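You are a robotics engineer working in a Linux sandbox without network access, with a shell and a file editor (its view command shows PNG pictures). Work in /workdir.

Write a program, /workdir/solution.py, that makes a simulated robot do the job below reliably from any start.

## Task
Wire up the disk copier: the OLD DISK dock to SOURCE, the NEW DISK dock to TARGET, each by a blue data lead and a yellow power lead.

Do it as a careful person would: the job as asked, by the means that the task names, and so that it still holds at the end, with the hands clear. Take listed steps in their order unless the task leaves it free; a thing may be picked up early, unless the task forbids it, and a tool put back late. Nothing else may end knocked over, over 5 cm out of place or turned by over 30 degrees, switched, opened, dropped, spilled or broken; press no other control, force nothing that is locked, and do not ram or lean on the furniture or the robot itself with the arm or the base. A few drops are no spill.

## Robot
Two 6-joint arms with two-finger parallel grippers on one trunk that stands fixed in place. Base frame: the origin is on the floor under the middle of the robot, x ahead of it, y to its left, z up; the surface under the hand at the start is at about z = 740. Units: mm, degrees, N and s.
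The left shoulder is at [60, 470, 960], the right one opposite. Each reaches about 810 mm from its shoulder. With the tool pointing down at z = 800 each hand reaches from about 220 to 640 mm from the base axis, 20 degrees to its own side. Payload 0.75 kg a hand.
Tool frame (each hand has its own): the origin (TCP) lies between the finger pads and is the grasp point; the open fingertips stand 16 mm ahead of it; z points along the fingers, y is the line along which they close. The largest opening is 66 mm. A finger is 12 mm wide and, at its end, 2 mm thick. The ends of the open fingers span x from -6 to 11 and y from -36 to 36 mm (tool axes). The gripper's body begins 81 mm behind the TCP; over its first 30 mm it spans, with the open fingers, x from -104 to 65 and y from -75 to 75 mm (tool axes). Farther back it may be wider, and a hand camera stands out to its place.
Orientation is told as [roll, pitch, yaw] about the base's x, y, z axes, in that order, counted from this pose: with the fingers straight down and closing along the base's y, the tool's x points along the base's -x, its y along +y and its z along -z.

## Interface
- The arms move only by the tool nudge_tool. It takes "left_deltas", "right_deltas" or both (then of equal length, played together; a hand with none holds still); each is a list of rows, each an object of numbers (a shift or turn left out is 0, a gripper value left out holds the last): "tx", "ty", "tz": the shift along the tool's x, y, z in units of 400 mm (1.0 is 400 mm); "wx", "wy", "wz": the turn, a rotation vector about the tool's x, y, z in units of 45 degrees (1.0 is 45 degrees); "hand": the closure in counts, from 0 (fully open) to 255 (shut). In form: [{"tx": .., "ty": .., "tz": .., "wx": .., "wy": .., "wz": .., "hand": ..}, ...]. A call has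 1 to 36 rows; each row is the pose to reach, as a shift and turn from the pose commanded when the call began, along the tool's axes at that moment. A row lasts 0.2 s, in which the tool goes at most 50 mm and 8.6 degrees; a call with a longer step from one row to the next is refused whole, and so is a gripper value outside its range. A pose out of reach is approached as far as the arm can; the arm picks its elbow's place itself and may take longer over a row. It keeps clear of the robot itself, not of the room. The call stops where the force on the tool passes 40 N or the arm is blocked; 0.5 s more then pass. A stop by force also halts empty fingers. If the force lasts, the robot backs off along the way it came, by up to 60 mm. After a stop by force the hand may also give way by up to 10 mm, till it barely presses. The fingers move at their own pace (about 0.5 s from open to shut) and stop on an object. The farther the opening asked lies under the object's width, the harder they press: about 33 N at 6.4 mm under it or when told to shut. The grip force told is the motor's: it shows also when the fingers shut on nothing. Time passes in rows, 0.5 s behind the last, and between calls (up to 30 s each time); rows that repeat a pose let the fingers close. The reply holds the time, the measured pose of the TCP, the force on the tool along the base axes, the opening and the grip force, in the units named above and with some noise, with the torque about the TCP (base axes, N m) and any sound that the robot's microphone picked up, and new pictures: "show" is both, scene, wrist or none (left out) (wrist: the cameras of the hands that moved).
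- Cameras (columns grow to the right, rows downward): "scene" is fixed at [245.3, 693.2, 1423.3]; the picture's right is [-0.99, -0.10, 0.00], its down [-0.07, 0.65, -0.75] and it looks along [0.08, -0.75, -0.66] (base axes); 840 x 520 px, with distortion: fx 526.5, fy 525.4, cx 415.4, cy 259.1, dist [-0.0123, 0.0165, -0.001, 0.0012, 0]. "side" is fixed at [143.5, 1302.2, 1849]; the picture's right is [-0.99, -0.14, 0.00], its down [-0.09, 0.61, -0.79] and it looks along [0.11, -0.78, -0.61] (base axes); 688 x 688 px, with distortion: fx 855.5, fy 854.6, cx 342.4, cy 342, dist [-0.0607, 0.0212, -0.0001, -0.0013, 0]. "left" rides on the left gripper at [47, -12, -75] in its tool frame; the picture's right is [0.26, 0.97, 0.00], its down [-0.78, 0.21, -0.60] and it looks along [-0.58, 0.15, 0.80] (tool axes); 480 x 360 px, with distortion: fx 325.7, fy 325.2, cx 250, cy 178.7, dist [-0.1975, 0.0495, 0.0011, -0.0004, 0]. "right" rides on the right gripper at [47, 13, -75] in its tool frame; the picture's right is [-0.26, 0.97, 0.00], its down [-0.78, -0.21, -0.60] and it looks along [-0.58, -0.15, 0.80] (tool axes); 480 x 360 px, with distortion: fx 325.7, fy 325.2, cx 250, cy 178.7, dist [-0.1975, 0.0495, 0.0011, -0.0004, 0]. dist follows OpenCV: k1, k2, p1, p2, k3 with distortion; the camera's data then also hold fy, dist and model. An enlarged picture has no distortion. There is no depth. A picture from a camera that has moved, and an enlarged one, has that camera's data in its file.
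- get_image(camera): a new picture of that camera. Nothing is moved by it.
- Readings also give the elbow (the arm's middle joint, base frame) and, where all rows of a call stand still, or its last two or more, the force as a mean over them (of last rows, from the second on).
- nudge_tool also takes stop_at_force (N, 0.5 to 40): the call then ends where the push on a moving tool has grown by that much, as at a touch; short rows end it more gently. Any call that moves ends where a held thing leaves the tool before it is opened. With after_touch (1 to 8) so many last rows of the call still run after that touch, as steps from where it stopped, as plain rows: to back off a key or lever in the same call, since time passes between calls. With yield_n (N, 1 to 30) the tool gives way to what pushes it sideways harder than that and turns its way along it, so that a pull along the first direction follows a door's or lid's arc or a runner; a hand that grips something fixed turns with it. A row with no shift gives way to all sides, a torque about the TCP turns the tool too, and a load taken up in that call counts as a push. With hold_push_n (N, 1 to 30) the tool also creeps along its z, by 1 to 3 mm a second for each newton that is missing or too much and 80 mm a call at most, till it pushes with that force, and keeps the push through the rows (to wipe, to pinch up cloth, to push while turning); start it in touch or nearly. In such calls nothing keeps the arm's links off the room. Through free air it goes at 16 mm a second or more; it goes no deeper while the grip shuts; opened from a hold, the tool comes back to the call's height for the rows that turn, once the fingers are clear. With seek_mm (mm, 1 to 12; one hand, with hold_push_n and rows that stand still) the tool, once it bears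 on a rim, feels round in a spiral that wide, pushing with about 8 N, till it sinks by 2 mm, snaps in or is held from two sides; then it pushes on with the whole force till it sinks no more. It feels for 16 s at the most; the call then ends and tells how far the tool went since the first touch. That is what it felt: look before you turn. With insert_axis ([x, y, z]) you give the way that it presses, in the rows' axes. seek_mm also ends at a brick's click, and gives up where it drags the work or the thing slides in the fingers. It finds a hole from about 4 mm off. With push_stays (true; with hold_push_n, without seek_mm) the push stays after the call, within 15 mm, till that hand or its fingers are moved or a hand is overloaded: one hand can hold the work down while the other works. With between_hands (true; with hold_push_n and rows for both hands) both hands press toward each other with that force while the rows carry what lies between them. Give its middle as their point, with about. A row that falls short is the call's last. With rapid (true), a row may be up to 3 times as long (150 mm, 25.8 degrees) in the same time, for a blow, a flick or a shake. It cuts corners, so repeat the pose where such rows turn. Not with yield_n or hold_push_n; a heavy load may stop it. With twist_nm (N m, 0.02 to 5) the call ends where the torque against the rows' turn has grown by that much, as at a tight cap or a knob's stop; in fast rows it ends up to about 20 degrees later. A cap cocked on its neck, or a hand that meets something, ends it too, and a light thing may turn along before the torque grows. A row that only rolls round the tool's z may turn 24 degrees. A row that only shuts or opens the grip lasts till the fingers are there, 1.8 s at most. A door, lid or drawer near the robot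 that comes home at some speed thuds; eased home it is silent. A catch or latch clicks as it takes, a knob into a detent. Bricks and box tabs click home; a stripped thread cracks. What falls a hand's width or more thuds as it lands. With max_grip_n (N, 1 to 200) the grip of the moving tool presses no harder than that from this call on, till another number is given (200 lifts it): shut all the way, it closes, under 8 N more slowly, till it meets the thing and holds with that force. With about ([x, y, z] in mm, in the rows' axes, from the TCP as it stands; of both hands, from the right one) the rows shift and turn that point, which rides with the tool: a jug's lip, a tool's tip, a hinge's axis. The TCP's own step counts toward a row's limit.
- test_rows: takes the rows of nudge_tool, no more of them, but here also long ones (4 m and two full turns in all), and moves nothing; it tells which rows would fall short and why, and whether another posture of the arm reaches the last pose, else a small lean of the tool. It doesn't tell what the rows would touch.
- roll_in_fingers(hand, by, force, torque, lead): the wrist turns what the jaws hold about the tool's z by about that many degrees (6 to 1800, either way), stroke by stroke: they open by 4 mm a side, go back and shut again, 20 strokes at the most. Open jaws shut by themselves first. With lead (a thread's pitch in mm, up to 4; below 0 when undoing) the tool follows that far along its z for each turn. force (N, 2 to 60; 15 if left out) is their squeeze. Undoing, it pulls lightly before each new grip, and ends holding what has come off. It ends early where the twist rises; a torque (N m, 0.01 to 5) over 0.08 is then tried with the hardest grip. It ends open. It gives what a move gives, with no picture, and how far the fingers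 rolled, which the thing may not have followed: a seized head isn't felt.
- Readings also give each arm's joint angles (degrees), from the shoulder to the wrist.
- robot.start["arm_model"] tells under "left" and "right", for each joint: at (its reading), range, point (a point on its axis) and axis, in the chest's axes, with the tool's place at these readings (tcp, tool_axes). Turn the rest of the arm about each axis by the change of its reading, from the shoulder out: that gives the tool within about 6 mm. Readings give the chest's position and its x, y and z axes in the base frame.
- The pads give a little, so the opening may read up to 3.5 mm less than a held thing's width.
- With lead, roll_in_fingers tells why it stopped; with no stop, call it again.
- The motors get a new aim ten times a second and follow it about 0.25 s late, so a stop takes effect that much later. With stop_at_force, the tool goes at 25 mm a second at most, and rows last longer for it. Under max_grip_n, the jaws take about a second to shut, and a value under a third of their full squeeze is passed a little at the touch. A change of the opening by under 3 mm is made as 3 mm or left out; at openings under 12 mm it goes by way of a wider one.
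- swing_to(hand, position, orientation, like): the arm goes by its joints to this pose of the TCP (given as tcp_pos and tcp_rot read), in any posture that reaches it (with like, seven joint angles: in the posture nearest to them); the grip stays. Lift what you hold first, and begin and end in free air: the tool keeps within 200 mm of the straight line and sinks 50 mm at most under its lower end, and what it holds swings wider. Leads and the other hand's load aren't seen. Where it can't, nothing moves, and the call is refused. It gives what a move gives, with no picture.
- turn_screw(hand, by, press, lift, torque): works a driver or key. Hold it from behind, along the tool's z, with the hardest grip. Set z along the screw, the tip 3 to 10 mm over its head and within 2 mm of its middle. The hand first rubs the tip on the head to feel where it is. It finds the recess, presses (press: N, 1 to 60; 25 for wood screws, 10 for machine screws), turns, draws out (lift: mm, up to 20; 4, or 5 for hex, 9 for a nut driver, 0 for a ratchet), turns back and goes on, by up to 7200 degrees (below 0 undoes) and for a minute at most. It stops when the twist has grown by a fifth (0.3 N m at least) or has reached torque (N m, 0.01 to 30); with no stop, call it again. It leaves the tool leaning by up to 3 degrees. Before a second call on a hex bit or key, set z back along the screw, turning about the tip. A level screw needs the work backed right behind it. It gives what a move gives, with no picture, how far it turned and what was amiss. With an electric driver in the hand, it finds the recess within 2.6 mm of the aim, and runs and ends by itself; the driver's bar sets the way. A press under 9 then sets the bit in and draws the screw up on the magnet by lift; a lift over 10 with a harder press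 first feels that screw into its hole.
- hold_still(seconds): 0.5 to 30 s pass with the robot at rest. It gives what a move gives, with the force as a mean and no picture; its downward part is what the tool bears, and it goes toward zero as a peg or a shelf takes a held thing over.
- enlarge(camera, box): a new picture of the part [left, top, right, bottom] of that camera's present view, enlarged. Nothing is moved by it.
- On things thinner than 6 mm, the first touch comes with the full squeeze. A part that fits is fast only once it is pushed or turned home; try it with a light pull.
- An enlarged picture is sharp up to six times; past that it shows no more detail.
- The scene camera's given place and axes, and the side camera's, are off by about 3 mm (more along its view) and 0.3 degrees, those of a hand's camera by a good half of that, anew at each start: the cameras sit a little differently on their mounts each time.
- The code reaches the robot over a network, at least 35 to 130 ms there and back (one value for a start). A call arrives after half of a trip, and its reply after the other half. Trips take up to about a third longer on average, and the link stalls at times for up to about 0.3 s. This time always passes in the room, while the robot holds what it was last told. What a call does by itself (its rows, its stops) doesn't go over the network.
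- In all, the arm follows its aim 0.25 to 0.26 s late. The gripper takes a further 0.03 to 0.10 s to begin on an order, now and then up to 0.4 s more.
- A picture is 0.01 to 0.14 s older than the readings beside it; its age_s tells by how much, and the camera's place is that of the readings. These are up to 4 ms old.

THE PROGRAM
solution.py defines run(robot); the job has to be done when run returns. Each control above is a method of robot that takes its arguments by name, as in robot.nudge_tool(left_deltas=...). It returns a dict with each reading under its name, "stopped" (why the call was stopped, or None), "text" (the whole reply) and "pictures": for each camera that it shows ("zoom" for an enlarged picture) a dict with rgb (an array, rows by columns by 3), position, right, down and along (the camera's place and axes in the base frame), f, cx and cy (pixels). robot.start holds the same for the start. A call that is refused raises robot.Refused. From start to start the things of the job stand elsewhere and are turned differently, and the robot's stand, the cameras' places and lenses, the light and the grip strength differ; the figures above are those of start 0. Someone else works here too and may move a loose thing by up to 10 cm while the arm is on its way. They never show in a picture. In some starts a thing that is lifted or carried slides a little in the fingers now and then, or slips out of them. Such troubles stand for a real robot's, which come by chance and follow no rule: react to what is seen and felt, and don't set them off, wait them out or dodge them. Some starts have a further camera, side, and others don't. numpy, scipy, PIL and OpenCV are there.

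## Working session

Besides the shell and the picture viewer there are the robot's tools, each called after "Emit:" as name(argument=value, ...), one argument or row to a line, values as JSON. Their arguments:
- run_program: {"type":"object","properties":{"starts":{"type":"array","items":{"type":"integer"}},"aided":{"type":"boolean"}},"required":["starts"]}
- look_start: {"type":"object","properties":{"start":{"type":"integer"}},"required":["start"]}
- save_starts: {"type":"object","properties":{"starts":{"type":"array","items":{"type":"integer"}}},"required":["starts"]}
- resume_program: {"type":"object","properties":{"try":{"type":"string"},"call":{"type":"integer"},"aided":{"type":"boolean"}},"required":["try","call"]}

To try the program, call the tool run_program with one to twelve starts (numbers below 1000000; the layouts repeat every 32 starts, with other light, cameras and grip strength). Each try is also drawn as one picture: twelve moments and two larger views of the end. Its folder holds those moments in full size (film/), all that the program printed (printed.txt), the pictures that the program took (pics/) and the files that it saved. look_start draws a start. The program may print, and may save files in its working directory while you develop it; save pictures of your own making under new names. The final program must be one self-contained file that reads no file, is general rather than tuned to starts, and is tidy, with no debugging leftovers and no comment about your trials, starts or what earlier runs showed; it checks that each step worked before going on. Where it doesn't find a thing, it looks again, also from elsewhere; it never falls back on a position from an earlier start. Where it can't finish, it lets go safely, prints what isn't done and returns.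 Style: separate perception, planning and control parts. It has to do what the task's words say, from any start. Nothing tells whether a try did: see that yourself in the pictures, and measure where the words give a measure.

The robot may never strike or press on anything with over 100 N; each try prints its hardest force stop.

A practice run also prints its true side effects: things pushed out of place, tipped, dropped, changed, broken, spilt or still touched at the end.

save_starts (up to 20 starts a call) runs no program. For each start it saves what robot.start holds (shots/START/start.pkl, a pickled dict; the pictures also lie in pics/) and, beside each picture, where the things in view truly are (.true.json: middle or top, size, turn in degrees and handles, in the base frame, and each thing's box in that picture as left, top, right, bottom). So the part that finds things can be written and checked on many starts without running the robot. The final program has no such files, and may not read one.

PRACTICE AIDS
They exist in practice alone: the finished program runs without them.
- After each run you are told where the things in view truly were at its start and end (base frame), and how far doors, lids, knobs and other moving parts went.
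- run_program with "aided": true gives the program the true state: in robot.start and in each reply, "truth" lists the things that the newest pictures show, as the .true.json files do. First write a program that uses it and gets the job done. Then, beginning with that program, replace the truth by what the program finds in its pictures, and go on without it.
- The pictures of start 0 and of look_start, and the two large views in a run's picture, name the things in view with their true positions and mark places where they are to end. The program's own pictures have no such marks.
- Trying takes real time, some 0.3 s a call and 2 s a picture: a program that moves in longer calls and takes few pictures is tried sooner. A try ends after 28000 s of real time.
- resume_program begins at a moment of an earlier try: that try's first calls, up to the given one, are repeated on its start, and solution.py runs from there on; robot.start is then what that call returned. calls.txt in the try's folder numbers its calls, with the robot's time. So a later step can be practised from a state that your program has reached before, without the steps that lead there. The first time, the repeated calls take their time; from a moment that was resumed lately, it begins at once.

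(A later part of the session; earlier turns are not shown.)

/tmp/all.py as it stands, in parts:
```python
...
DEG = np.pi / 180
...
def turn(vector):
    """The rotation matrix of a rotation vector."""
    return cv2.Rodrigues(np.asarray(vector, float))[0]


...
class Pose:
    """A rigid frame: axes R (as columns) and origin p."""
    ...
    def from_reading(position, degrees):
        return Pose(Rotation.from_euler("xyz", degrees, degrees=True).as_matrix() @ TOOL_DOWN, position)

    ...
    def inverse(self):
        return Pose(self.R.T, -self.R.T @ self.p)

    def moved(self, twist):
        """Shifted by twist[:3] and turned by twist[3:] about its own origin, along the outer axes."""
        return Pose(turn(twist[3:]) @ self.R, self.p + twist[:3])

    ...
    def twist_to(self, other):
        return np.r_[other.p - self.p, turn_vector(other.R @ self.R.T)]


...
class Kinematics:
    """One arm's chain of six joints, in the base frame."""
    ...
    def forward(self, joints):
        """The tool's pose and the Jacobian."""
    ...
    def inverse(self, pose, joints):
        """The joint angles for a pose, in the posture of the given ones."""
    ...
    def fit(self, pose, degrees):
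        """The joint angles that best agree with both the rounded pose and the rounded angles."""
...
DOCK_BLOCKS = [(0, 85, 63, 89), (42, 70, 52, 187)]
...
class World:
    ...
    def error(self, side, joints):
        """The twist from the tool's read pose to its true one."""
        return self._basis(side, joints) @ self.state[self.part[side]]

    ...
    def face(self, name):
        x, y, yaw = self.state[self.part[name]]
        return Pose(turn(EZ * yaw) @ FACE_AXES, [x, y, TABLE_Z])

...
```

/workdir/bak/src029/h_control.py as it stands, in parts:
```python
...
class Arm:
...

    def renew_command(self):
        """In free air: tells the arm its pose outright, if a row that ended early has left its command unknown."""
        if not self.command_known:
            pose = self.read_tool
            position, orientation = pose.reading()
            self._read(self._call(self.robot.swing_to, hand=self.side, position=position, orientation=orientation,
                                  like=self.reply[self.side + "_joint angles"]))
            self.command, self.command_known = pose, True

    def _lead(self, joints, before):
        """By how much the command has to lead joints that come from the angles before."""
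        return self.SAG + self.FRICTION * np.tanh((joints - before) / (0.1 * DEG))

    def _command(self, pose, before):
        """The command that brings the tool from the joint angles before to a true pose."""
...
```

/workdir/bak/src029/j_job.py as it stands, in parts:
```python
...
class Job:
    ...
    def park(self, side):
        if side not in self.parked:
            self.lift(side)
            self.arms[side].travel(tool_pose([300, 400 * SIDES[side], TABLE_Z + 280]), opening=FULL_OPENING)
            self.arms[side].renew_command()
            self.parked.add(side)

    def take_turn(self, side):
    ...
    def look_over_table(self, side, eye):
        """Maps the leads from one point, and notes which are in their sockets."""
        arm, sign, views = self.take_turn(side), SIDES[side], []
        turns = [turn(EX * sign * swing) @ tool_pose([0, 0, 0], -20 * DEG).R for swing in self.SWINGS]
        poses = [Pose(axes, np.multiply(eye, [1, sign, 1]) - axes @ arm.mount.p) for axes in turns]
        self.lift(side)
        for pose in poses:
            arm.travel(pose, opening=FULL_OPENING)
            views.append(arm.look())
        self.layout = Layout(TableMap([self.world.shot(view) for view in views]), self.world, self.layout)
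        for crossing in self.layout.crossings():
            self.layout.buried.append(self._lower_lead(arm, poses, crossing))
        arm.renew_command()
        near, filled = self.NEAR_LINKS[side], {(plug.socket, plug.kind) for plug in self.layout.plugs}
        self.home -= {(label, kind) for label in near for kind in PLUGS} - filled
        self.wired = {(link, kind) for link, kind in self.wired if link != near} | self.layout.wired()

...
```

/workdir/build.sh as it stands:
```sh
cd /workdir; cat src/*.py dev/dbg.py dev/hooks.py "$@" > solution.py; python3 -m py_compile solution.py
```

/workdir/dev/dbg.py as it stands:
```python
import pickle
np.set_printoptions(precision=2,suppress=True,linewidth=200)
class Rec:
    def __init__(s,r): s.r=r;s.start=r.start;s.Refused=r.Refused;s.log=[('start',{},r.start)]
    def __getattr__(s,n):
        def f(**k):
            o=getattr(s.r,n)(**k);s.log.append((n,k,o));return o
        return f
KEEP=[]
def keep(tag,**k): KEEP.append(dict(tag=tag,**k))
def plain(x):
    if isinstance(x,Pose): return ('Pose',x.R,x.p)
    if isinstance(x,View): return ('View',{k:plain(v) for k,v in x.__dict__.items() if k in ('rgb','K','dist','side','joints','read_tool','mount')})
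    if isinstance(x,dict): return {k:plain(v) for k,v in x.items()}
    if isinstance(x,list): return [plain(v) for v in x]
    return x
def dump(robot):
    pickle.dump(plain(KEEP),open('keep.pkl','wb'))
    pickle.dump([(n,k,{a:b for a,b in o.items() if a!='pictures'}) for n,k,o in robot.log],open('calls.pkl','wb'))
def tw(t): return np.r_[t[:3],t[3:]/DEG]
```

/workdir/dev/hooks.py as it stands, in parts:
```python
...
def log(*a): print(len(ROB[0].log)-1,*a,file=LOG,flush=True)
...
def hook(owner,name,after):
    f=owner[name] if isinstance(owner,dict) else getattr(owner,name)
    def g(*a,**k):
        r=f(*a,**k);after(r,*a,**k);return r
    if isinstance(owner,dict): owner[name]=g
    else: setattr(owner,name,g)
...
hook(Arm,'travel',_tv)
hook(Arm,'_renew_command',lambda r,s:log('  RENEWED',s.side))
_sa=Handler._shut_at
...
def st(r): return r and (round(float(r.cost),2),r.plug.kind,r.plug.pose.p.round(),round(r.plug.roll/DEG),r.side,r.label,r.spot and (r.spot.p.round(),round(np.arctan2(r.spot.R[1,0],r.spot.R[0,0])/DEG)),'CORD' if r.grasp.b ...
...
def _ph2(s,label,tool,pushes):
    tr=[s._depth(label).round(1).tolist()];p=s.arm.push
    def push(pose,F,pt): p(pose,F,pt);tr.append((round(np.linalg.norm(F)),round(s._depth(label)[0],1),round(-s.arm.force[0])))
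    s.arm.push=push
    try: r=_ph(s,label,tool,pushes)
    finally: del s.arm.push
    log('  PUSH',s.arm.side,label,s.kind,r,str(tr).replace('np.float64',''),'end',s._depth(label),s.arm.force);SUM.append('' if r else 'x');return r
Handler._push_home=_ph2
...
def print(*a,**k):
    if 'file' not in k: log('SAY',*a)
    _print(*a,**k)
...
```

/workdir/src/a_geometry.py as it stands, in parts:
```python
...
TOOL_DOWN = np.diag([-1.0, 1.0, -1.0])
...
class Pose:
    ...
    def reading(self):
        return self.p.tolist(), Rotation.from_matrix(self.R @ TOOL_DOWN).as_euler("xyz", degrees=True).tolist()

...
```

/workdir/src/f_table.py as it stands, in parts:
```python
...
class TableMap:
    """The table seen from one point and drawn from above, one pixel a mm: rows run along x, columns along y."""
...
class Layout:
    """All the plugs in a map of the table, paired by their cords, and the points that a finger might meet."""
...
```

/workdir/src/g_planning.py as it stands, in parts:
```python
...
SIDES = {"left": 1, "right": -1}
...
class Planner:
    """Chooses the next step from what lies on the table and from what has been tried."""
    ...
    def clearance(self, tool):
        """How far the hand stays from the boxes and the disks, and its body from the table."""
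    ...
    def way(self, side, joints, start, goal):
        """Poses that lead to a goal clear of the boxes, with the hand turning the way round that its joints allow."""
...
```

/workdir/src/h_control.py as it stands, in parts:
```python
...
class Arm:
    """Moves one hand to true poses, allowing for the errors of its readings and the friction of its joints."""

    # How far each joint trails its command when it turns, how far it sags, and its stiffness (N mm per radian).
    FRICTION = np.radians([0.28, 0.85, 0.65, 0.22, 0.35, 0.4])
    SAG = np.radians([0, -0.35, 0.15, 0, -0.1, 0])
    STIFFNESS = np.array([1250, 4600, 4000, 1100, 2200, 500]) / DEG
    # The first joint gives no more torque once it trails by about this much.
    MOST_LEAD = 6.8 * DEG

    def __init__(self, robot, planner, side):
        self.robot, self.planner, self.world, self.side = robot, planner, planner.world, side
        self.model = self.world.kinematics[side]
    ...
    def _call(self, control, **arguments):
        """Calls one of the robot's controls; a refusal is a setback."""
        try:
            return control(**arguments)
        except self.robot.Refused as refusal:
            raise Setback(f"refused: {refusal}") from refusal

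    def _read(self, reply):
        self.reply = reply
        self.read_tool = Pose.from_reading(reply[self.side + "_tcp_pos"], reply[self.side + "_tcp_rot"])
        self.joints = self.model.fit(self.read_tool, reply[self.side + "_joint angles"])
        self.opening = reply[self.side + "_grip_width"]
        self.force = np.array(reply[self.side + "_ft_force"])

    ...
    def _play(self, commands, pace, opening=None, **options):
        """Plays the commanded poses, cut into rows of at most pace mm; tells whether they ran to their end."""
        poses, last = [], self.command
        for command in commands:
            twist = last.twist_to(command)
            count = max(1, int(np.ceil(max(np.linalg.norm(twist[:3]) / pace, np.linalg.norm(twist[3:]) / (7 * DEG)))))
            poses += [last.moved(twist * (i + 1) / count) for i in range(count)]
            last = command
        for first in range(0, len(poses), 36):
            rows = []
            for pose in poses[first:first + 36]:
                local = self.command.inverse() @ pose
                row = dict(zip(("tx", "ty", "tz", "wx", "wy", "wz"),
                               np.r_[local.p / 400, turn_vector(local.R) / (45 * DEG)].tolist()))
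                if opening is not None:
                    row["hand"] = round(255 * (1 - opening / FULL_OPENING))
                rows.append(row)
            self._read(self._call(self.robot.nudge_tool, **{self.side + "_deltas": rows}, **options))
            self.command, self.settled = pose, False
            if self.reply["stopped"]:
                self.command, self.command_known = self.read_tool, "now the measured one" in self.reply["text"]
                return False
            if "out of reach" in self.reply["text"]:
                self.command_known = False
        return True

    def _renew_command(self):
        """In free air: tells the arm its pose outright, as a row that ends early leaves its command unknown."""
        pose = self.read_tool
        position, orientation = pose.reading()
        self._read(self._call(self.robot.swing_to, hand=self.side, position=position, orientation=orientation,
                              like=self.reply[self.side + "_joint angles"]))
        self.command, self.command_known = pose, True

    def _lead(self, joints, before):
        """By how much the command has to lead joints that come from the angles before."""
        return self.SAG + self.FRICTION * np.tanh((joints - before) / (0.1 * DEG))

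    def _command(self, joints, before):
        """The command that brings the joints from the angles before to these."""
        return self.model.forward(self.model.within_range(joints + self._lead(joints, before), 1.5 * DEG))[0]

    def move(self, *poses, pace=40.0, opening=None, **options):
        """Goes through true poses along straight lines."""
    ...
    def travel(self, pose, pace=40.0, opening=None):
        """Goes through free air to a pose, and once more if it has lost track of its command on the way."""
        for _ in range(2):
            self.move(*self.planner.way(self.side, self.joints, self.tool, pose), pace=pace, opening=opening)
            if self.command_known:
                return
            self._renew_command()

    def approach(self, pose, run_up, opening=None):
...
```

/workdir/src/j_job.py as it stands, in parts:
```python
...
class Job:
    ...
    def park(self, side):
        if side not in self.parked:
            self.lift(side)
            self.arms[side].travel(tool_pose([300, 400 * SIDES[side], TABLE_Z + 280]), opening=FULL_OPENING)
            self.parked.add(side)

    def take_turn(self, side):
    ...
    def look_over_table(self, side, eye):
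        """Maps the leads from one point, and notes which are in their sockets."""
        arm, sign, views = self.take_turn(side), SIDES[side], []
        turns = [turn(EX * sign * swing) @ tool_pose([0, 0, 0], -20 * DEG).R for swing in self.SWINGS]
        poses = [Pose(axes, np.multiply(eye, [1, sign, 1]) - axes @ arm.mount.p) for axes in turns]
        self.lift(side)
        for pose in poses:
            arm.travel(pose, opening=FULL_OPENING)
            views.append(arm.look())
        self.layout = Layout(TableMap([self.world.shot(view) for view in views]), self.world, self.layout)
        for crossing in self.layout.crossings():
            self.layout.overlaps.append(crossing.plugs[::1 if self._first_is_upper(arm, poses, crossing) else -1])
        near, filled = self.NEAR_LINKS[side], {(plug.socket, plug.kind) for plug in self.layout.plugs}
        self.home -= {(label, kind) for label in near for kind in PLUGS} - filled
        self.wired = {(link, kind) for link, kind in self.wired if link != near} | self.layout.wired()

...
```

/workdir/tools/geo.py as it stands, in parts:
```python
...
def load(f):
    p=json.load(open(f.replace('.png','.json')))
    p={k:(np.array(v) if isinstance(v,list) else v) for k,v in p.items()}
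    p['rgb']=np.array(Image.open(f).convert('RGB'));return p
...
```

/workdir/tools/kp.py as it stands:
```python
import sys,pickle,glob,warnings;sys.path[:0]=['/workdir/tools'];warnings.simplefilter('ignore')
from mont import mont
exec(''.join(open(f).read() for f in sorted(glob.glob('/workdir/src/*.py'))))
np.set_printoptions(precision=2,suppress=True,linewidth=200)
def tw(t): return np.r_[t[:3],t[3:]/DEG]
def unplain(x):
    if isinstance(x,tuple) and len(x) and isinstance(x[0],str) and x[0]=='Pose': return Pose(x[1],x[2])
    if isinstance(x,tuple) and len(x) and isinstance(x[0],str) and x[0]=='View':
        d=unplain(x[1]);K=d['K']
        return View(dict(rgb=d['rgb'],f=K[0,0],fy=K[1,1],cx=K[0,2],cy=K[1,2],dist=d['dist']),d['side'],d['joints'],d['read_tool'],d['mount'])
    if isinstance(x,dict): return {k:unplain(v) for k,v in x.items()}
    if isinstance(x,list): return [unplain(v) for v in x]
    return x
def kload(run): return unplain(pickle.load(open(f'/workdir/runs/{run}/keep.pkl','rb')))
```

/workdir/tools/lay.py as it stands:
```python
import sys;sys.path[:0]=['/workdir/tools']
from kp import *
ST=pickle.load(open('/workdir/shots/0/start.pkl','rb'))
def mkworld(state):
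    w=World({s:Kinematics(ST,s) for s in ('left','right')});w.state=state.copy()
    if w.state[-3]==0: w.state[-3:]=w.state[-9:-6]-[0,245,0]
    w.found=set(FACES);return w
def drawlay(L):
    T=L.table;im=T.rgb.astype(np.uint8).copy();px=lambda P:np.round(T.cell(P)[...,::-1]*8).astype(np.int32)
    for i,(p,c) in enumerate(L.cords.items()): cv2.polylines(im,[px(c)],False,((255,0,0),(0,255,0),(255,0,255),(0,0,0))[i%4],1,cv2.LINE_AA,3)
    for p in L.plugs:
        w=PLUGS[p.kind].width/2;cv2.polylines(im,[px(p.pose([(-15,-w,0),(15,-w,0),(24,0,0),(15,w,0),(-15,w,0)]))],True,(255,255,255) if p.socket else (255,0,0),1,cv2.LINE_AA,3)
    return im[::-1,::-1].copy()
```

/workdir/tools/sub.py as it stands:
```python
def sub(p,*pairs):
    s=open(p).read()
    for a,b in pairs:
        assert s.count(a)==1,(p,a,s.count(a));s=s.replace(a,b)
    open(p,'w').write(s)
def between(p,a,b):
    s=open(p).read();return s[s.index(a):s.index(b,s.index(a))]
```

```bash
cd /workdir && sed -n 160,182p runs/029_start30003/calls.txt | awk '{printf "%s:%s:%s ",$1,$2,substr($4,1,4)}'; echo; echo; sed -n 224,300p runs/029_start30003/calls.txt | awk '{printf "%s:%s:%s ",$1,$2,substr($4,1,4)}'; echo; head -5 runs/029_start30003/printed.txt | cut -c1-250; ls runs/029_start30003/pics | sed -n 1,400p | tr '\n' ' ' | cut -c1-200; ls runs/029_start30003/pics | wc -l; sed -n 20,112p runs/032_start30003/log.txt | grep -E "STEP|PICKED|rehearsed|obs|PUSH" | sed 's/array//g; s/np.float64//g' | cut -c1-170
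```

```text
160:218.9:nudg 161:219.9:nudg 162:220.9:nudg 163:222.1:nudg 164:223.2:nudg 165:224.6:nudg 166:225.9:nudg 167:227.2:hold 168:227.3:get_ 169:227.6:enla 170:228.6:nudg 171:230.9:nudg 172:231.0:get_ 173:232.4:nudg 174:232.5:get_ 175:233.9:nudg 176:234.0:get_ 177:235.4:nudg 178:235.4:get_ 179:246.8:nudg 180:249.2:nudg 181:251.6:nudg 182:253.8:nudg 

224:337.7:swin 225:340.9:nudg 226:345.0:nudg 227:346.1:nudg 228:347.4:hold 229:347.5:enla 230:349.8:nudg 231:352.0:nudg 232:354.2:nudg 233:355.4:nudg 234:360.0:nudg 235:361.8:nudg 236:363.4:nudg 237:364.6:nudg 238:365.6:nudg 239:367.2:nudg 240:368.3:nudg 241:372.5:nudg 242:374.5:nudg 243:374.6:get_ 244:376.0:nudg 245:376.1:get_ 246:377.5:nudg 247:377.6:get_ 248:379.0:nudg 249:379.1:get_ 250:389.7:nudg 251:391.0:nudg 252:392.2:hold 253:392.3:enla 254:394.6:nudg 255:397.0:nudg 256:399.2:nudg 257:400.2:nudg 258:401.4:nudg 259:405.8:nudg 260:405.9:enla 261:408.8:nudg 262:408.8:enla 263:410.3:nudg 264:411.6:hold 265:411.6:get_ 266:412.0:enla 267:414.2:nudg 268:415.2:nudg 269:416.4:nudg 270:417.8:nudg 271:419.4:nudg 272:420.4:nudg 273:421.5:nudg 274:423.1:nudg 275:424.1:nudg 276:425.3:nudg 277:426.1:nudg 278:427.1:nudg 279:429.1:nudg 280:429.2:get_ 281:430.6:nudg 282:430.7:get_ 283:432.1:nudg 284:432.2:get_ 285:433.6:nudg 286:433.7:get_ 287:444.5:nudg 288:445.7:nudg 289:446.9:hold 290:447.0:enla 291:449.3:nudg 292:451.7:nudg 293:453.9:nudg 294:454.9:nudg 295:456.1:nudg 296:460.9:nudg 297:460.9:enla 298:462.8:nudg 299:462.9:enla 300:464.3:nudg 
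Trying again: the hand is held back
Trying again: the hand is held back
Trying again: the hand is held back
Trying again: the hand is held back
Trying again: the hand is held back
000_left.json 000_left.png 000_right.json 000_right.png 000_scene.json 000_scene.png 000_side.json 000_side.png 004_right.json 004_right.png 008_right.json 008_right.png 012_right.json 012_right.png 0
1000
63   PICKED (1.35, 'data', ([372.,  76., 745.]), 0, 'right', 'SOURCE', (([369.,  18., 745.]), -70), '', ([ 1.1,  0. , 16.2]), (0.0), 34.0, 0.51)
78 STEP (0.12, 'data', ([368.,  18., 745.]), 0, 'left', 'SOURCE', None, '', ([ 2.9,  0. , 13.9]), (21.0), 34.0, 0.12)
84   rehearsed [ 0.36  1.58 -0.2 ] trim [ 1.64 -2.48  6.59 -0.57 -0.33 -0.23] q [ 53.  41.  89.  11.  28. -29.]
88   PICKED (0.12, 'data', ([371.,  16., 743.]), 1, 'left', 'SOURCE', None, '', ([ 2.9,  0. , 13.9]), (21.0), 34.0, 0.12)
94   obs {'copier': 49} [-5.47 10.17 -1.3   0.62  2.67  3.19]
97   rehearsed [-0.64 -0.67  0.39] trim [ 4.25 -2.89  9.75 -1.01 -0.86 -0.06] q [ 54.  55.  53. -22.  59.  60.]
99   obs {'copier': 50} [-5.58  9.52 -1.37  0.42  2.9   3.08]
105   PUSH left SOURCE data True [[1.4, -0.9, -0.2], (4, (4.0), 10), (9, (5.7), 13), (14, (9.7), 17), (20, (10.5), 27)] end [10.51  1.24  0.01] [-26.8  11.    2.8]
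111   obs {'copier': 138} [-5.21 10.75 -1.83  0.38  2.73  3.29]
121 STEP (0.82, 'power', ([ 370., -102.,  746.]), 0, 'right', 'TARGET', (([344., -30., 746.]), 35), '', ([ 0.3,  0. , 14.2]), (20.0), 29.0, 0.0)
130 STEP (0.82, 'power', ([ 373., -106.,  746.]), 0, 'right', 'TARGET', (([344., -30., 746.]), 35), '', ([ 0.3,  0. , 14.2]), (20.0), 29.0, 0.0)
136   rehearsed [-0.39 -0.37  0.43] trim [ 1.63  3.48  7.08  0.68 -0.34 -0.05] q [ 55.  32. 106. -26.  24.  54.]
139   PICKED (0.82, 'power', ([ 373., -105.,  745.]), -1, 'right', 'TARGET', (([344., -30., 746.]), 35), '', ([ 0.3,  0. , 14.2]), (20.0), 29.0, 0.0)
153 STEP (1.66, 'power', ([ 419., -215.,  746.]), 0, 'right', 'NEW DISK', None, '', ([ 2.7,  0. , 13.8]), (26.0), 29.0, 0.0)
159   rehearsed [0.26 0.28 0.6 ] trim [ 2.84  1.94  5.63  0.55 -0.53 -0.06] q [ 41.  26. 121. -54.  11.  75.]
162   PICKED (1.66, 'power', ([ 419., -214.,  746.]), 0, 'right', 'NEW DISK', None, '', ([ 2.7,  0. , 13.8]), (26.0), 29.0, 0.0)
168   obs {'new dock': 45} [ -4.82 -12.83  -1.92  -2.72   1.26   1.65]
171   rehearsed [-0.21  0.28 -0.48] trim [ 3.42  3.68  8.36  0.68 -0.97 -0.05] q [ 38.  27. 108. -37.  25.  71.]
173   obs {'new dock': 37} [ -5.74 -12.33  -2.17  -2.64   1.48   1.58]
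180   PUSH right NEW DISK power True [[2.4, 0.2, -0.4], (4, (3.3), 7), (9, (4.4), 10), (14, (5.7), 13), (18, (9.1), 13), (20, (10.6), 20)] end [10.56 -1.19 -0.23] [-20.3 
186   obs {'new dock': 133} [ -7.1  -11.32  -2.74  -2.47   1.83   1.76]
196 STEP (1.5, 'data', ([ 447., -143.,  745.]), 0, 'right', 'NEW DISK', None, '', ([ 2.9,  0. , 14.2]), (26.0), 34.0, 0.0)
202   rehearsed [-0.4   0.37 -0.18] trim [ 2.35  3.37  7.53  0.61 -0.76 -0.05] q [ 47.  35. 102. -37.  22.  67.]
205   PICKED (1.5, 'data', ([ 447., -143.,  745.]), 0, 'right', 'NEW DISK', None, '', ([ 2.9,  0. , 14.2]), (26.0), 34.0, 0.0)
211   obs {'new dock': 53} [ -6.14 -12.53  -1.77  -2.64   1.32   1.46]
214   rehearsed [ 0.31 -0.24  0.4 ] trim [ 3.88  2.44  6.43  0.79 -1.02 -0.06] q [ 32.  24. 114. -37.  21.  66.]
216   obs {'new dock': 46} [ -6.27 -11.66  -2.2   -2.49   1.58   1.62]
223   PUSH right NEW DISK data True [[2.2, -0.0, -0.6], (4, (3.8), 7), (9, (5.2), 10), (14, (7.6), 12), (18, (10.3), 18), (20, (10.5), 25)] end [10.46 -1.46 -0.7 ] [-25.1
229   obs {'new dock': 78} [ -6.1  -10.05  -2.64  -2.31   1.77   1.76]
239 STEP (2.86, 'data', ([370., -43., 745.]), 0, 'right', 'TARGET', None, '', ([ 2.9,  0. , 14.2]), (26.0), 23.0, 2.79)
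247   rehearsed [-0.59  0.86 -0.5 ] trim [ 1.32  3.63  8.44  0.97 -0.24  0.04] q [ 56.  36. 100. -15.  16.  25.]
250   PICKED (2.86, 'data', ([371., -42., 744.]), 0, 'right', 'TARGET', None, '', ([ 2.9,  0. , 14.2]), (26.0), 23.0, 2.79)
256   obs {'copier': 53} [ -3.52 -11.18  -3.17  -2.97   1.79   1.97]
260   rehearsed [ 0.93 -0.42 -0.25] trim [ 1.33  5.7  12.15  1.3  -1.01 -0.03] q [ 54.  49.  66. -29.  50.  73.]
262   obs {'copier': 36} [ -4.19 -10.78  -3.65  -2.93   1.82   1.98]
269   PUSH right TARGET data True [[1.5, 1.5, 0.5], (4, (2.9), 9), (9, (4.4), 11), (14, (5.5), 16), (18, (8.7), 17), (20, (9.9), 24)] end [ 9.93 -1.23  0.02] [-23.8  -5.8
275   obs {'copier': 128} [-4.77 -9.95 -3.6  -2.79  2.09  2.14]
285 STEP (1.7, 'power', ([389.,  25., 746.]), 0, 'right', 'TARGET', None, '', ([-4.5,  0. , 18.5]), (31.0), 18.0, 1.7)
```

```bash
cd /workdir && cat > /tmp/e.py <<'EOF'
import pickle,numpy as np,re
for run in ('030_start80024','030_start60022','026_start68','030_start120004'):
    C=pickle.load(open(f'runs/{run}/calls.pkl','rb'));sw=[]
    for i,(n,k,o) in enumerate(C):
        if n=='swing_to':
            s=k['hand'];sw.append(i);print(run,i,s,np.round(k['position'],1),np.round(k['orientation'],1),'->',o[s+'_tcp_pos'],o[s+'_tcp_rot'],[l[:170] for l in o['text'].split('\n') if not l.startswith(('left_','right_','chest','clock','stops so','left j','right j'))])
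    tr=re.findall(r'(\d+) +rehearsed \[.*?\] trim \[(.*?)\] q',open(f'runs/{run}/log.txt').read())
    print('  ',[(int(a),[round(float(x)) for x in b.split()[:3]]) for a,b in tr][:26])
EOF
python /tmp/e.py
```

```text
030_start80024 211 right [311.8 -45.9 960.4] [48.6 13.7 14.4] -> [311.3, -46.7, 956.5] [48.4, 14.2, 14.3] []
   [(65, [-2, -2, 4]), (79, [0, -3, 4]), (110, [0, -2, -1]), (121, [0, 0, 0]), (156, [0, -2, -2]), (168, [1, 1, 2]), (195, [0, 0, 2]), (218, [3, 5, 7]), (238, [3, 5, 7]), (260, [4, 6, 7]), (282, [4, 5, 8]), (302, [4, 7, 8]), (314, [3, 4, 10]), (355, [0, 3, -2]), (378, [1, 2, 0]), (392, [1, 3, 1]), (425, [-1, 1, 1]), (440, [1, -1, 1]), (469, [-2, -1, 0]), (481, [1, -2, 2]), (520, [-1, 2, -1]), (536, [1, 1, 0])]
030_start60022 302 left [ 284.8   46.3 1055.2] [-54.8  14.3 -26.2] -> [285.3, 47.1, 1051.4] [-54.6, 14.7, -26.0] []
   [(54, [1, 3, -1]), (68, [1, 1, 1]), (100, [0, 1, 1]), (112, [0, 1, 3]), (149, [1, 4, 0]), (163, [2, 0, 2]), (197, [4, 3, 1]), (271, [0, -1, -4]), (313, [3, -1, 7]), (325, [5, -3, 10]), (365, [0, -2, -1]), (377, [0, 1, 1]), (411, [-1, -4, 1]), (423, [1, -1, 2]), (454, [0, -1, 0]), (467, [1, 0, 3]), (499, [-1, -1, 1]), (514, [1, -1, 2])]
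026_start68 599 right [ 293.9  -47.8 1062. ] [51.9 14.6 15.5] -> [294.1, -48.5, 1057.9] [51.7, 15.1, 15.3] []
026_start68 1202 right [ 287.8  -70.7 1048.4] [55.9 15.9 25.8] -> [288.1, -71.5, 1044.3] [55.7, 16.3, 25.7] []
026_start68 1231 right [ 281.6  -65.2 1042.2] [53.5 15.6 24.3] -> [281.5, -66.2, 1038.5] [53.3, 15.8, 24.3] []
   [(55, [-1, 1, 1]), (68, [1, 0, 3]), (99, [0, 2, -1]), (112, [2, 2, 1]), (144, [0, 2, 1]), (157, [1, 0, 2]), (189, [0, 3, 0]), (203, [1, 1, 1]), (243, [-1, -3, -1]), (255, [1, -1, 0]), (287, [-1, -2, 0]), (316, [-1, 0, -1]), (338, [-1, -1, 1]), (350, [0, 1, 1]), (399, [-2, -3, -1]), (428, [-1, 1, 0]), (440, [-1, 2, 0]), (486, [0, 3, 1]), (514, [-2, -1, -1]), (548, [0, -2, -1]), (602, [7, 4, 8]), (631, [6, 3, 10]), (708, [2, 4, 8]), (745, [3, 3, 8]), (763, [1, 3, 8]), (793, [5, 4, 11])]
030_start120004 636 left [ 289.3   32.  1032. ] [-48.7  10.2 -14.9] -> [290.3, 32.9, 1027.9] [-48.6, 10.3, -14.9] []
030_start120004 867 left [ 292.    30.9 1029.3] [-47.7  11.9 -14.6] -> [292.8, 31.6, 1025.1] [-47.2, 12.2, -14.5] []
   [(66, [-2, -1, 1]), (91, [-2, -1, -1]), (104, [1, 1, 2]), (137, [0, -4, -2]), (151, [2, -1, 1]), (185, [-1, 0, 2]), (198, [1, 0, 2]), (229, [-1, -3, -1]), (242, [0, -2, 1]), (283, [1, 4, 0]), (308, [-2, 0, 1]), (344, [2, 0, 0]), (378, [0, 4, 0]), (392, [3, 3, 1]), (424, [2, 3, 1]), (439, [2, 1, 3]), (470, [1, 4, 0]), (482, [2, 1, 2]), (510, [1, 0, 3]), (528, [1, -1, 2]), (545, [0, -1, 4]), (563, [-1, 1, 1]), (619, [3, 1, 5]), (674, [3, -4, 14]), (751, [3, -4, 14]), (797, [2, -5, 14])]
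```

```bash
cd /workdir; cat > solution.py <<'EOF'
import numpy as np
def run(robot):
    def P(tag,o): print(tag,o['left_tcp_pos'],o['left_tcp_rot'],o['clock']);return o
    def round_trip():
        rows=[dict(tx=-.05*i,tz=.05*i) for i in (1,2,3,3,2,1,0,0)]
        robot.nudge_tool(left_deltas=rows);return robot.hold_still(seconds=1)
    o=P('trip',round_trip())
    for i in range(2):
        o=P('swing',robot.swing_to(hand='left',position=o['left_tcp_pos'],orientation=o['left_tcp_rot'],like=o['left_joint angles']))
        if i==0: print([l for l in o['text'].split('\n') if not l.startswith(('left_','right_','chest'))])
        P('still',robot.hold_still(seconds=1))
        P('null',robot.nudge_tool(left_deltas=[dict(tx=0)]*3))
        o=P('trip',round_trip())
    P('start',robot.start)
EOF
```

```text
(no output)
```

Emit:
resume_program(
  try="029_start30003",
  call=1,
)

```text
start 30003: the program ran to its end; ended at 21 s after 12 calls; force stops 0; side effects: none; picture: runs/033_start30003/film.png
truly, at the start (base frame, mm): blue data lead middle [302.0, 107.0, 743.0]; blue data plug middle [422.0, 115.0, 745.0], turned -118.0 degrees; blue data plug middle [371.0, 7.0, 745.0], turned -116.0 degrees; blue data lead middle [339.0, -158.0, 744.0]; blue data plug middle [391.0, -49.0, 745.0], turned -55.0 degrees; blue data plug middle [460.0, -147.0, 745.0], turned -55.0 degrees; yellow power lead middle [325.0, 79.0, 745.0]; yellow power plug middle [401.0, 173.0, 746.0], turned -71.0 degrees; yellow power plug middle [445.0, 58.0, 745.0], turned -68.0 degrees; yellow power lead middle [308.0, -201.0, 743.0]; yellow power plug middle [382.0, -105.0, 745.0], turned -64.0 degrees; yellow power plug middle [428.0, -215.0, 745.0], turned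 -67.0 degrees
truly, at the end (base frame, mm): blue data lead middle [302.0, 107.0, 743.0]; blue data plug middle [422.0, 115.0, 745.0], turned -118.0 degrees; blue data plug middle [371.0, 7.0, 745.0], turned -116.0 degrees; blue data lead middle [339.0, -158.0, 744.0]; blue data plug middle [391.0, -49.0, 745.0], turned -55.0 degrees; blue data plug middle [460.0, -147.0, 745.0], turned -55.0 degrees; yellow power lead middle [325.0, 79.0, 745.0]; yellow power plug middle [401.0, 173.0, 746.0], turned -71.0 degrees; yellow power plug middle [445.0, 58.0, 745.0], turned -68.0 degrees; yellow power lead middle [308.0, -201.0, 743.0]; yellow power plug middle [382.0, -105.0, 745.0], turned -64.0 degrees; yellow power plug middle [428.0, -215.0, 745.0], turned -67.0 degrees; cover screw middle [370.0, 515.0, 752.0], turned -90.0 degrees; cover screw middle [370.0, 545.0, 752.0], turned -90.0 degrees; vented base cover middle [210.0, 525.0, 747.0], turned -90.0 degrees; cover screw middle [370.0, 575.0, 752.0], turned -90.0 degrees
trip [299.4, 402.4, 1020.8] [-1.1, -0.6, -0.1] 6.0
swing [298.8, 403.0, 1019.5] [-1.1, -0.4, -0.1] 6.8
['clock: 6.8']
still [298.7, 403.0, 1019.2] [-1.1, -0.3, -0.1] 8.4
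null [298.6, 403.0, 1019.0] [-1.1, -0.3, -0.1] 9.6
trip [301.2, 403.8, 1016.8] [-0.9, 0.2, 0.0] 13.3
swing [301.1, 404.2, 1015.9] [-0.8, 0.3, 0.0] 14.1
still [300.9, 404.2, 1015.6] [-0.8, 0.4, 0.0] 15.7
null [300.7, 404.2, 1015.4] [-0.8, 0.5, 0.0] 16.9
trip [301.7, 406.2, 1012.3] [-0.7, 1.0, 0.0] 20.7
start [297.8, 400.3, 1021.5] [-0.8, -0.4, 0.1] 2.2
```

```bash
cd /workdir && sh build.sh && cat > tools/sag.py <<'EOF'
import sys;sys.path[:0]=['/workdir/tools']
from lay import *
def track(run):
    C=pickle.load(open(f'/workdir/runs/{run}/calls.pkl','rb'));st=C[0][2];out=[]
    rd=lambda o,s:Pose.from_reading(o[s+'_tcp_pos'],o[s+'_tcp_rot'])
    M={s:Kinematics(st,s) for s in SIDES};cmd={s:rd(st,s) for s in SIDES};mode={s:'exact' if st['clock']>1 else 'start' for s in SIDES};q0={s:M[s].fit(cmd[s],st[s+'_joint angles']) for s in SIDES}
    for i,(n,k,o) in enumerate(C):
        if n=='swing_to': s=k['hand'];cmd[s]=Pose.from_reading(k['position'],k['orientation']);mode[s]='exact'
        if n!='nudge_tool': continue
        s='left' if 'left_deltas' in k else 'right';r=k[s+'_deltas'][-1]
        cmd[s]=cmd[s]@Pose(turn(np.array([r['wx'],r['wy'],r['wz']])*45*DEG),np.array([r['tx'],r['ty'],r['tz']])*400)
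        q=M[s].fit(rd(o,s),o[s+'_joint angles']);dq=q-q0[s];q0[s]=q
        if o['stopped']: cmd[s]=rd(o,s);mode[s]='stop' if 'now the measured one' in o['text'] else 'lost';continue
        if 'out of reach' in o['text']: mode[s]='lost'
        if np.linalg.norm(o[s+'_ft_force'])<12 and len(k[s+'_deltas'])>2 and rd(o,s).p[2]>790 and o[s+'_grip_width']>20:
            out.append(dict(i=i,side=s,mode=mode[s],q=q,dq=dq,lead=M[s].inverse(cmd[s],q)-q,tool=rd(o,s),cmd=cmd[s],M=M[s]))
    return out
if __name__=='__main__':
    for run in sys.argv[1:]:
        T=track(run)
        for s in SIDES:
            for mode in ('start','stop','exact'):
                for hi in (1,0):
                    R=[t for t in T if t['side']==s and t['mode']==mode and (t['tool'].p[2]>960)==hi]
                    if len(R)>3:
                        res=np.array([t['lead']-Arm.FRICTION*np.tanh(t['dq']/(.1*DEG)) for t in R])/DEG
                        e=np.array([tw(t['M'].forward(t['q']+Arm.SAG)[0].twist_to(t['M'].forward(t['q']+r*DEG)[0])) for t,r in zip(R,res)])
                        print(run[4:],s[0],mode,'hi' if hi else 'lo',len(R),np.median(res,0),'err',np.median(e,0).round(1),'sd',(1.48*np.median(abs(e-np.median(e,0)),0)).round(1))
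EOF
python tools/sag.py 030_start30003 032_start30003 031_start90011 030_start110015 030_start80024
```

```text
start30003 l start hi 32 [-0.03 -0.16  0.05  0.13 -0.11 -0.03] err [ 0.  -0.5 -0.5 -0.   0.1 -0. ] sd [0.6 1.1 0.5 0.2 0.2 0.2]
start30003 l start lo 22 [-0.03 -0.3  -0.01 -0.36 -0.24  0.24] err [ 1.5 -0.   0.8 -0.  -0.3 -0.1] sd [1.  1.  2.  0.4 0.3 0.1]
start30003 r start hi 31 [-0.17 -0.19  0.05  0.57  0.09 -0.08] err [ 0.1  0.3  0.5  0.3  0.5 -0. ] sd [0.5 1.2 0.7 0.2 0.2 0.2]
start30003 r start lo 30 [-0.04 -0.38  0.06  0.21 -0.21 -0.24] err [-0.1  0.6  0.9  0.3  0.  -0. ] sd [1.  1.4 2.  0.4 0.3 0.2]
start30003 l exact hi 16 [-0.07 -0.61 -0.28  0.08 -0.02 -0.16] err [ 0.7 -0.2  4.9 -0.6 -0.3 -0. ] sd [1.  1.1 1.3 0.4 0.2 0.1]
start30003 l exact lo 11 [-0.07 -0.83 -0.33 -0.18 -0.11 -0.12] err [ 3.2 -2.8  7.7 -0.5 -0.7 -0.1] sd [0.9 1.1 3.7 0.5 0.1 0.2]
start30003 r exact hi 27 [-0.06 -0.86 -0.48  0.5   0.12 -0.01] err [-0.1  1.3  8.2  1.1 -0.2 -0. ] sd [0.6 1.1 0.5 0.2 0.1 0.1]
start30003 r exact lo 32 [ 0.05 -1.04 -0.43  0.14 -0.13 -0.2 ] err [ 2.2  4.4  9.7  1.1 -0.8  0.1] sd [1.5 1.8 2.8 0.5 0.3 0.2]
start90011 l exact hi 20 [ 0.   -0.26 -0.4   0.28 -0.14 -0.22] err [ 0.5 -2.   2.9 -0.7 -0.1 -0.1] sd [1.  1.1 1.5 0.3 0.3 0.2]
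start90011 l exact lo 14 [-0.01 -0.45 -0.61 -0.02 -0.18 -0.13] err [ 3.4 -3.5  4.6 -0.6 -0.5 -0.1] sd [1.4 1.2 2.2 0.5 0.3 0.2]
start90011 r exact lo 10 [ 0.02 -0.99 -0.43 -0.07 -0.21  0.06] err [ 2.4  3.1  8.   1.  -0.9  0.1] sd [1.5 2.4 2.7 0.4 0.2 0.2]
start110015 l start hi 14 [ 0.02 -0.38  0.1   0.05 -0.12 -0.03] err [ 0.3 -0.2 -0.1 -0.1 -0.  -0. ] sd [1.1 2.  0.7 0.2 0.2 0.2]
start110015 l start lo 11 [ 0.   -0.42 -0.2  -0.49  0.08  0.35] err [ 2.2 -0.3  1.1  0.4 -0.4 -0.1] sd [1.9 2.2 2.4 0.9 0.3 0.3]
start110015 l stop hi 30 [ 0.01 -0.22 -0.57  0.75  0.3   0.06] err [-1.  -2.7  4.  -0.6  0.4 -0.2] sd [1.  1.4 1.3 0.3 0.2 0.3]
start110015 l stop lo 19 [ 0.28 -0.68 -0.01  0.24 -0.11 -0.1 ] err [-0.8 -2.3  1.8 -0.1 -0.1 -0.2] sd [0.7 1.9 2.1 0.3 0.4 0.3]
start110015 r start hi 23 [-0.03 -0.11 -0.08  0.28  0.08  0.07] err [-0.   0.7 -0.3  0.   0.3 -0. ] sd [0.7 1.1 1.2 0.2 0.3 0.2]
start110015 r start lo 20 [ 0.05 -0.32  0.   -0.14  0.02  0.19] err [ 1.1  0.2  0.9 -0.1 -0.2 -0. ] sd [1.9 1.6 1.5 0.3 0.2 0.2]
start80024 l start hi 33 [ 0.02 -0.29  0.    0.31 -0.01 -0.17] err [-0.5 -0.5  0.5 -0.2  0.2 -0.2] sd [0.8 0.9 1.3 0.2 0.2 0.2]
start80024 l start lo 26 [ 0.02 -0.35 -0.04 -0.18 -0.16 -0.  ] err [-0.1 -0.3  0.1 -0.  -0.1 -0.1] sd [1.9 2.5 3.1 0.5 0.2 0.2]
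start80024 r start hi 18 [ 0.04 -0.05 -0.05 -0.04 -0.03 -0.09] err [-0.1  0.5  0.1 -0.   0.1  0.2] sd [1.1 1.4 0.9 0.3 0.3 0.2]
start80024 r start lo 14 [-0.09 -0.   -0.01 -0.46  0.01  0.26] err [ 1.5 -0.8 -0.7 -0.2 -0.2  0. ] sd [1.1 1.8 3.1 0.6 0.2 0.3]
start80024 r exact hi 22 [ 0.01 -0.86 -0.79  0.36  0.12 -0.05] err [ 0.3  2.4  9.   1.1 -0.6  0.2] sd [0.8 1.4 1.  0.1 0.2 0.1]
start80024 r exact lo 16 [ 0.04 -0.94 -0.65 -0.15  0.01  0.13] err [ 3.2  5.3  7.2  0.9 -0.8 -0. ] sd [0.9 3.1 2.9 0.2 0.3 0.2]
```

```bash
cd /workdir && cat > /tmp/p.py <<'EOF'
import sys;sys.path[:0]=['tools']
from sub import sub
sub('src/h_control.py',
('''    # How far each joint trails its command when it turns, how far it sags, and its stiffness (N mm per radian).
''','''    # How far each joint trails its command when it turns, how much more it sags at work than at the start,
    # and its stiffness (N mm per radian).
'''),
('''                self.command, self.command_known = self.read_tool, "now the measured one" in self.reply["text"]
''','''                self.command, self.command_known = self.read_tool, False
'''),
('''    def _renew_command(self):
        """In free air: tells the arm its pose outright, as a row that ends early leaves its command unknown."""
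        pose = self.read_tool
        position, orientation = pose.reading()
        self._read(self._call(self.robot.swing_to, hand=self.side, position=position, orientation=orientation,
                              like=self.reply[self.side + "_joint angles"]))
        self.command, self.command_known = pose, True
''','''    def renew_command(self):
        """In free air: measures the command, if a row that ended early has left it unknown.

        The joints come to rest at it once from either side, so that their friction cancels out.
        """
        if not self.command_known:
            self.command_known, command, rests = True, self.command, []
            joints = self.model.inverse(command, self.joints)
            for swing in (4 * DEG, -4 * DEG):
                self._play([self.model.forward(joints + swing)[0]] * 3 + [command] * 3, 30.0)
                rests.append(self.joints)
            if self.command_known:
                self.command = self.model.forward(np.mean(rests, axis=0) + self.SAG)[0]
'''),
('''self._lead(joints, before), 1.5 * DEG))[0]''','''self._lead(joints, before), 2.5 * DEG))[0]'''),
('''        """Goes through free air to a pose, and once more if it has lost track of its command on the way."""
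        for _ in range(2):
            self.move(*self.planner.way(self.side, self.joints, self.tool, pose), pace=pace, opening=opening)
            if self.command_known:
                return
            self._renew_command()
''','''        """Goes through free air to a pose."""
        self.move(*self.planner.way(self.side, self.joints, self.tool, pose), pace=pace, opening=opening)
'''))
sub('src/j_job.py',
('''            self.parked.add(side)
''','''            self.arms[side].renew_command()
            self.parked.add(side)
'''),
('''        self.layout = Layout(TableMap(''','''        arm.renew_command()
        self.layout = Layout(TableMap('''))
sub('dev/hooks.py',
("""hook(Arm,'_renew_command',lambda r,s:log('  RENEWED',s.side))""",
"""_rc=Arm.renew_command
def _rc2(s):
    c,k=s.command,s.command_known;_rc(s)
    if not k: log('  RENEWED',s.side,tw(c.twist_to(s.command)),s.command_known)
Arm.renew_command=_rc2
RESUMED=[False]
hook(Arm,'__init__',lambda r,s,*a:RESUMED[0] and setattr(s,'command_known',False))"""),
("""        for s in SIDES:
            o=robot.r.hold_still(seconds=0.5)
            robot.r.swing_to(hand=s,position=o[s+'_tcp_pos'],orientation=o[s+'_tcp_rot'],like=o[s+'_joint angles'])
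""","""        RESUMED[0]=True
"""))
EOF
python /tmp/p.py; grep -n "\.reading()" src/*.py; grep -n "def reading" -B1 -A8 src/a_geometry.py; grep -n "Rotation\|^import\|^from" src/a_geometry.py; sed -n 1,14p src/a_geometry.py
```

```text
63-
64:    def reading(self):
65-        return self.p.tolist(), Rotation.from_matrix(self.R @ TOOL_DOWN).as_euler("xyz", degrees=True).tolist()
66-
67-    def __matmul__(self, other):
68-        return Pose(self.R @ other.R, self.R @ other.p + self.p)
69-
70-    def __call__(self, points):
71-        return np.asarray(points, float) @ self.R.T + self.p
72-
6:import copy
7:import itertools
8:from collections import Counter
9:from contextlib import suppress
10:from dataclasses import dataclass, replace
12:import cv2
13:import numpy as np
14:from scipy import ndimage
15:from scipy.spatial.transform import Rotation
32:    return Rotation.from_matrix(matrix).as_rotvec()
62:        return Pose(Rotation.from_euler("xyz", degrees, degrees=True).as_matrix() @ TOOL_DOWN, position)
65:        return self.p.tolist(), Rotation.from_matrix(self.R @ TOOL_DOWN).as_euler("xyz", degrees=True).tolist()
"""Wires up the disk copier: OLD DISK to SOURCE and NEW DISK to TARGET, by data and power leads.

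Parts: geometry, models of the things, perception, planning, control, and the job itself.
Units are mm, N and radians unless a name or a call says degrees.
"""
import copy
import itertools
from collections import Counter
from contextlib import suppress
from dataclasses import dataclass, replace

import cv2
import numpy as np
from scipy import ndimage
```

```bash
cd /workdir && cat > /tmp/p.py <<'EOF'
import sys;sys.path[:0]=['tools']
from sub import sub
sub('src/a_geometry.py',
('''    def reading(self):
        return self.p.tolist(), Rotation.from_matrix(self.R @ TOOL_DOWN).as_euler("xyz", degrees=True).tolist()

''',''))
EOF
python /tmp/p.py
sed -n 92,122p runs/029_start80024/calls.txt | awk '{printf "%s:%s:%s ",$1,$2,substr($4,1,4)}'
cat > solution.py <<'EOF'
def run(robot):
    o=robot.start
    print([l[:170] for l in o['text'].split('\n') if not l.startswith(('chest','left_mom','right_mom','left_grip','right_grip'))])
EOF
```

```text
92:130.5:nudg 93:130.6:get_ 94:143.8:nudg 95:145.1:nudg 96:146.3:hold 97:146.4:enla 98:148.8:nudg 99:151.2:nudg 100:153.4:nudg 101:154.8:nudg 102:160.2:nudg 103:167.6:nudg 104:168.6:nudg 105:175.9:nudg 106:176.9:nudg 107:178.3:nudg 108:179.2:nudg 109:180.2:nudg 110:184.9:nudg 111:185.0:get_ 112:186.5:nudg 113:186.6:get_ 114:188.2:nudg 115:188.3:get_ 116:189.7:nudg 117:189.8:get_ 118:201.0:nudg 119:202.4:nudg 120:203.8:hold 121:204.0:enla 122:206.3:nudg 
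```

```bash
cd /workdir && sed -n 362,395p runs/029_start80024/calls.txt | awk '{printf "%s:%s:%s ",$1,$2,substr($4,1,4)}'
```

```text
362:560.6:nudg 363:560.8:get_ 364:562.2:nudg 365:562.3:get_ 366:574.7:nudg 367:577.1:nudg 368:579.4:nudg 369:580.4:nudg 370:581.6:nudg 371:586.8:nudg 372:588.1:nudg 373:589.0:nudg 374:589.8:nudg 375:590.8:nudg 376:591.9:nudg 377:592.7:nudg 378:595.2:nudg 379:595.3:get_ 380:596.8:nudg 381:596.9:get_ 382:598.4:nudg 383:598.5:get_ 384:599.9:nudg 385:600.0:get_ 386:608.2:swin 387:612.1:nudg 388:613.3:nudg 389:614.6:hold 390:614.7:enla 391:617.0:nudg 392:619.5:nudg 393:621.9:nudg 394:624.1:nudg 395:625.1:nudg 
```

Emit:
resume_program(
  try="029_start80024",
  call=105,
)

```text
start 80024: the program ran to its end; ended at 176 s after 0 calls; force stops 1, the hardest at 45 N; side effects: source power lead a is still touched; picture: runs/034_start80024/film.png
truly, at the start (base frame, mm): blue data lead middle [245.0, 169.0, 743.0]; blue data plug middle [365.0, 183.0, 745.0], turned -113.0 degrees; blue data plug middle [318.0, 72.0, 745.0], turned -113.0 degrees; blue data lead middle [245.0, -75.0, 743.0]; blue data plug middle [323.0, 17.0, 745.0], turned -70.0 degrees; blue data plug middle [364.0, -96.0, 745.0], turned -70.0 degrees; yellow power lead middle [317.0, 367.0, 743.0]; yellow power plug middle [436.0, 388.0, 745.0], turned -110.0 degrees; yellow power plug middle [395.0, 275.0, 745.0], turned -110.0 degrees; yellow power lead middle [267.0, -274.0, 743.0]; yellow power plug middle [327.0, -168.0, 745.0], turned -59.0 degrees; yellow power plug middle [388.0, -272.0, 745.0], turned -59.0 degrees
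truly, at the end (base frame, mm): blue data lead middle [245.0, 169.0, 743.0]; blue data plug middle [365.0, 183.0, 745.0], turned -113.0 degrees; blue data plug middle [318.0, 72.0, 745.0], turned -113.0 degrees; blue data lead middle [245.0, -75.0, 743.0]; blue data plug middle [323.0, 17.0, 745.0], turned -70.0 degrees; blue data plug middle [364.0, -96.0, 745.0], turned -70.0 degrees; yellow power lead middle [358.0, 222.0, 781.0]; yellow power plug middle [437.0, 363.0, 822.0], turned -34.0 degrees; yellow power plug middle [445.0, 120.0, 792.0], turned -90.0 degrees; yellow power lead middle [267.0, -274.0, 743.0]; yellow power plug middle [327.0, -168.0, 745.0], turned -59.0 degrees; yellow power plug middle [388.0, -272.0, 745.0], turned -59.0 degrees; cover screw middle [320.0, 565.0, 752.0], turned -90.0 degrees; cover screw middle [320.0, 595.0, 752.0], turned -90.0 degrees; blue screw stand middle [320.0, 610.0, 745.0], turned -90.0 degrees; cover screw middle [320.0, 625.0, 752.0], turned -90.0 degrees
['clock: 175.9', 'left_tcp_pos: [447.7, 366.4, 833.4]', 'left_tcp_rot: [-20.7, -26.2, -114.9]', 'left_ft_force: [3.1, -1.1, -0.8]', 'left_joint angles: [6.8, 38.6, 0.0, 82.7, 16.4, 87.7, -117.9]', 'left_elbow: [292.0, 442.0, 1157.2]', 'right_tcp_pos: [293.4, -406.3, 1020.1]', 'right_tcp_rot: [-0.4, 0.2, -0.1]', 'right_ft_force: [-0.7, 0.7, -0.1]', 'right_joint angles: [15.5, -21.3, 0.0, 119.3, -0.3, 82.5, 15.6]', 'right_elbow: [7.8, -484.0, 1260.9]', "left joints allow a turn about the tool's z of: [50.0, -290.0]", 'stops so far: 2, the hardest at 45 N', 'stopped in row 32 (left hand): the arm was blocked (hand on something outside); the commanded pose is now the measured one']
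```

```bash
cd /workdir && sh build.sh; cat > /tmp/e.py <<'EOF'
import sys;sys.path[:0]=['/workdir/tools']
from lay import *
for run,rd,q in (('030_start80024',([447.7, 366.4, 833.4],[-20.7, -26.2, -114.9]),[6.8, 38.6, 0.0, 82.7, 16.4, 87.7, -117.9]),('030_start110015',([475.9, 344.5, 806.1],[-16.0, 0.4, -80.2]),[14.0, 38.1, 0.0, 84.4, 6.3, 72.5, -68.9])):
    m=[k for k in kload(run) if k['tag']=='map'][-1];w=mkworld(m['state']);P=Planner(w);w.last_joints=m['lj']
    t=Pose.from_reading(*rd);q=w.kinematics['left'].fit(t,q);t=t.moved(w.error('left',q));print(run,t.p,P.clearance(t),w.face('old dock').p)
    f=(w.face('old dock').inverse()@t)(P.hand);near,far,half,h=DOCK_BLOCKS[1];g=np.maximum.reduce([f[:,2]+near,-f[:,2]-far,abs(f[:,0])-half,f[:,1]-h]);i=g.argmin();print('  disk',g[i],P.hand[i])
    near,far,half,h=DOCK_BLOCKS[0];g=np.maximum.reduce([f[:,2]+near,-f[:,2]-far,abs(f[:,0])-half,f[:,1]-h]);i=g.argmin();print('  dock',g[i],P.hand[i])
EOF
python /tmp/e.py
```

```text
030_start80024 [441.26 373.21 836.44] 1.3023495675916905 [453.88 288.99 740.  ]
  disk 1.3023495675916905 [-22.    51.33 -72.  ]
  dock 3.043983723391433 [-9.83 18.5   3.83]
030_start110015 [464.87 354.34 808.8 ] -1.4905688756589655 [500.52 242.4  740.  ]
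  disk -1.4905688756589655 [-102.   22. -130.]
  dock 24.211584186227668 [-28.    17.67 -54.17]
```

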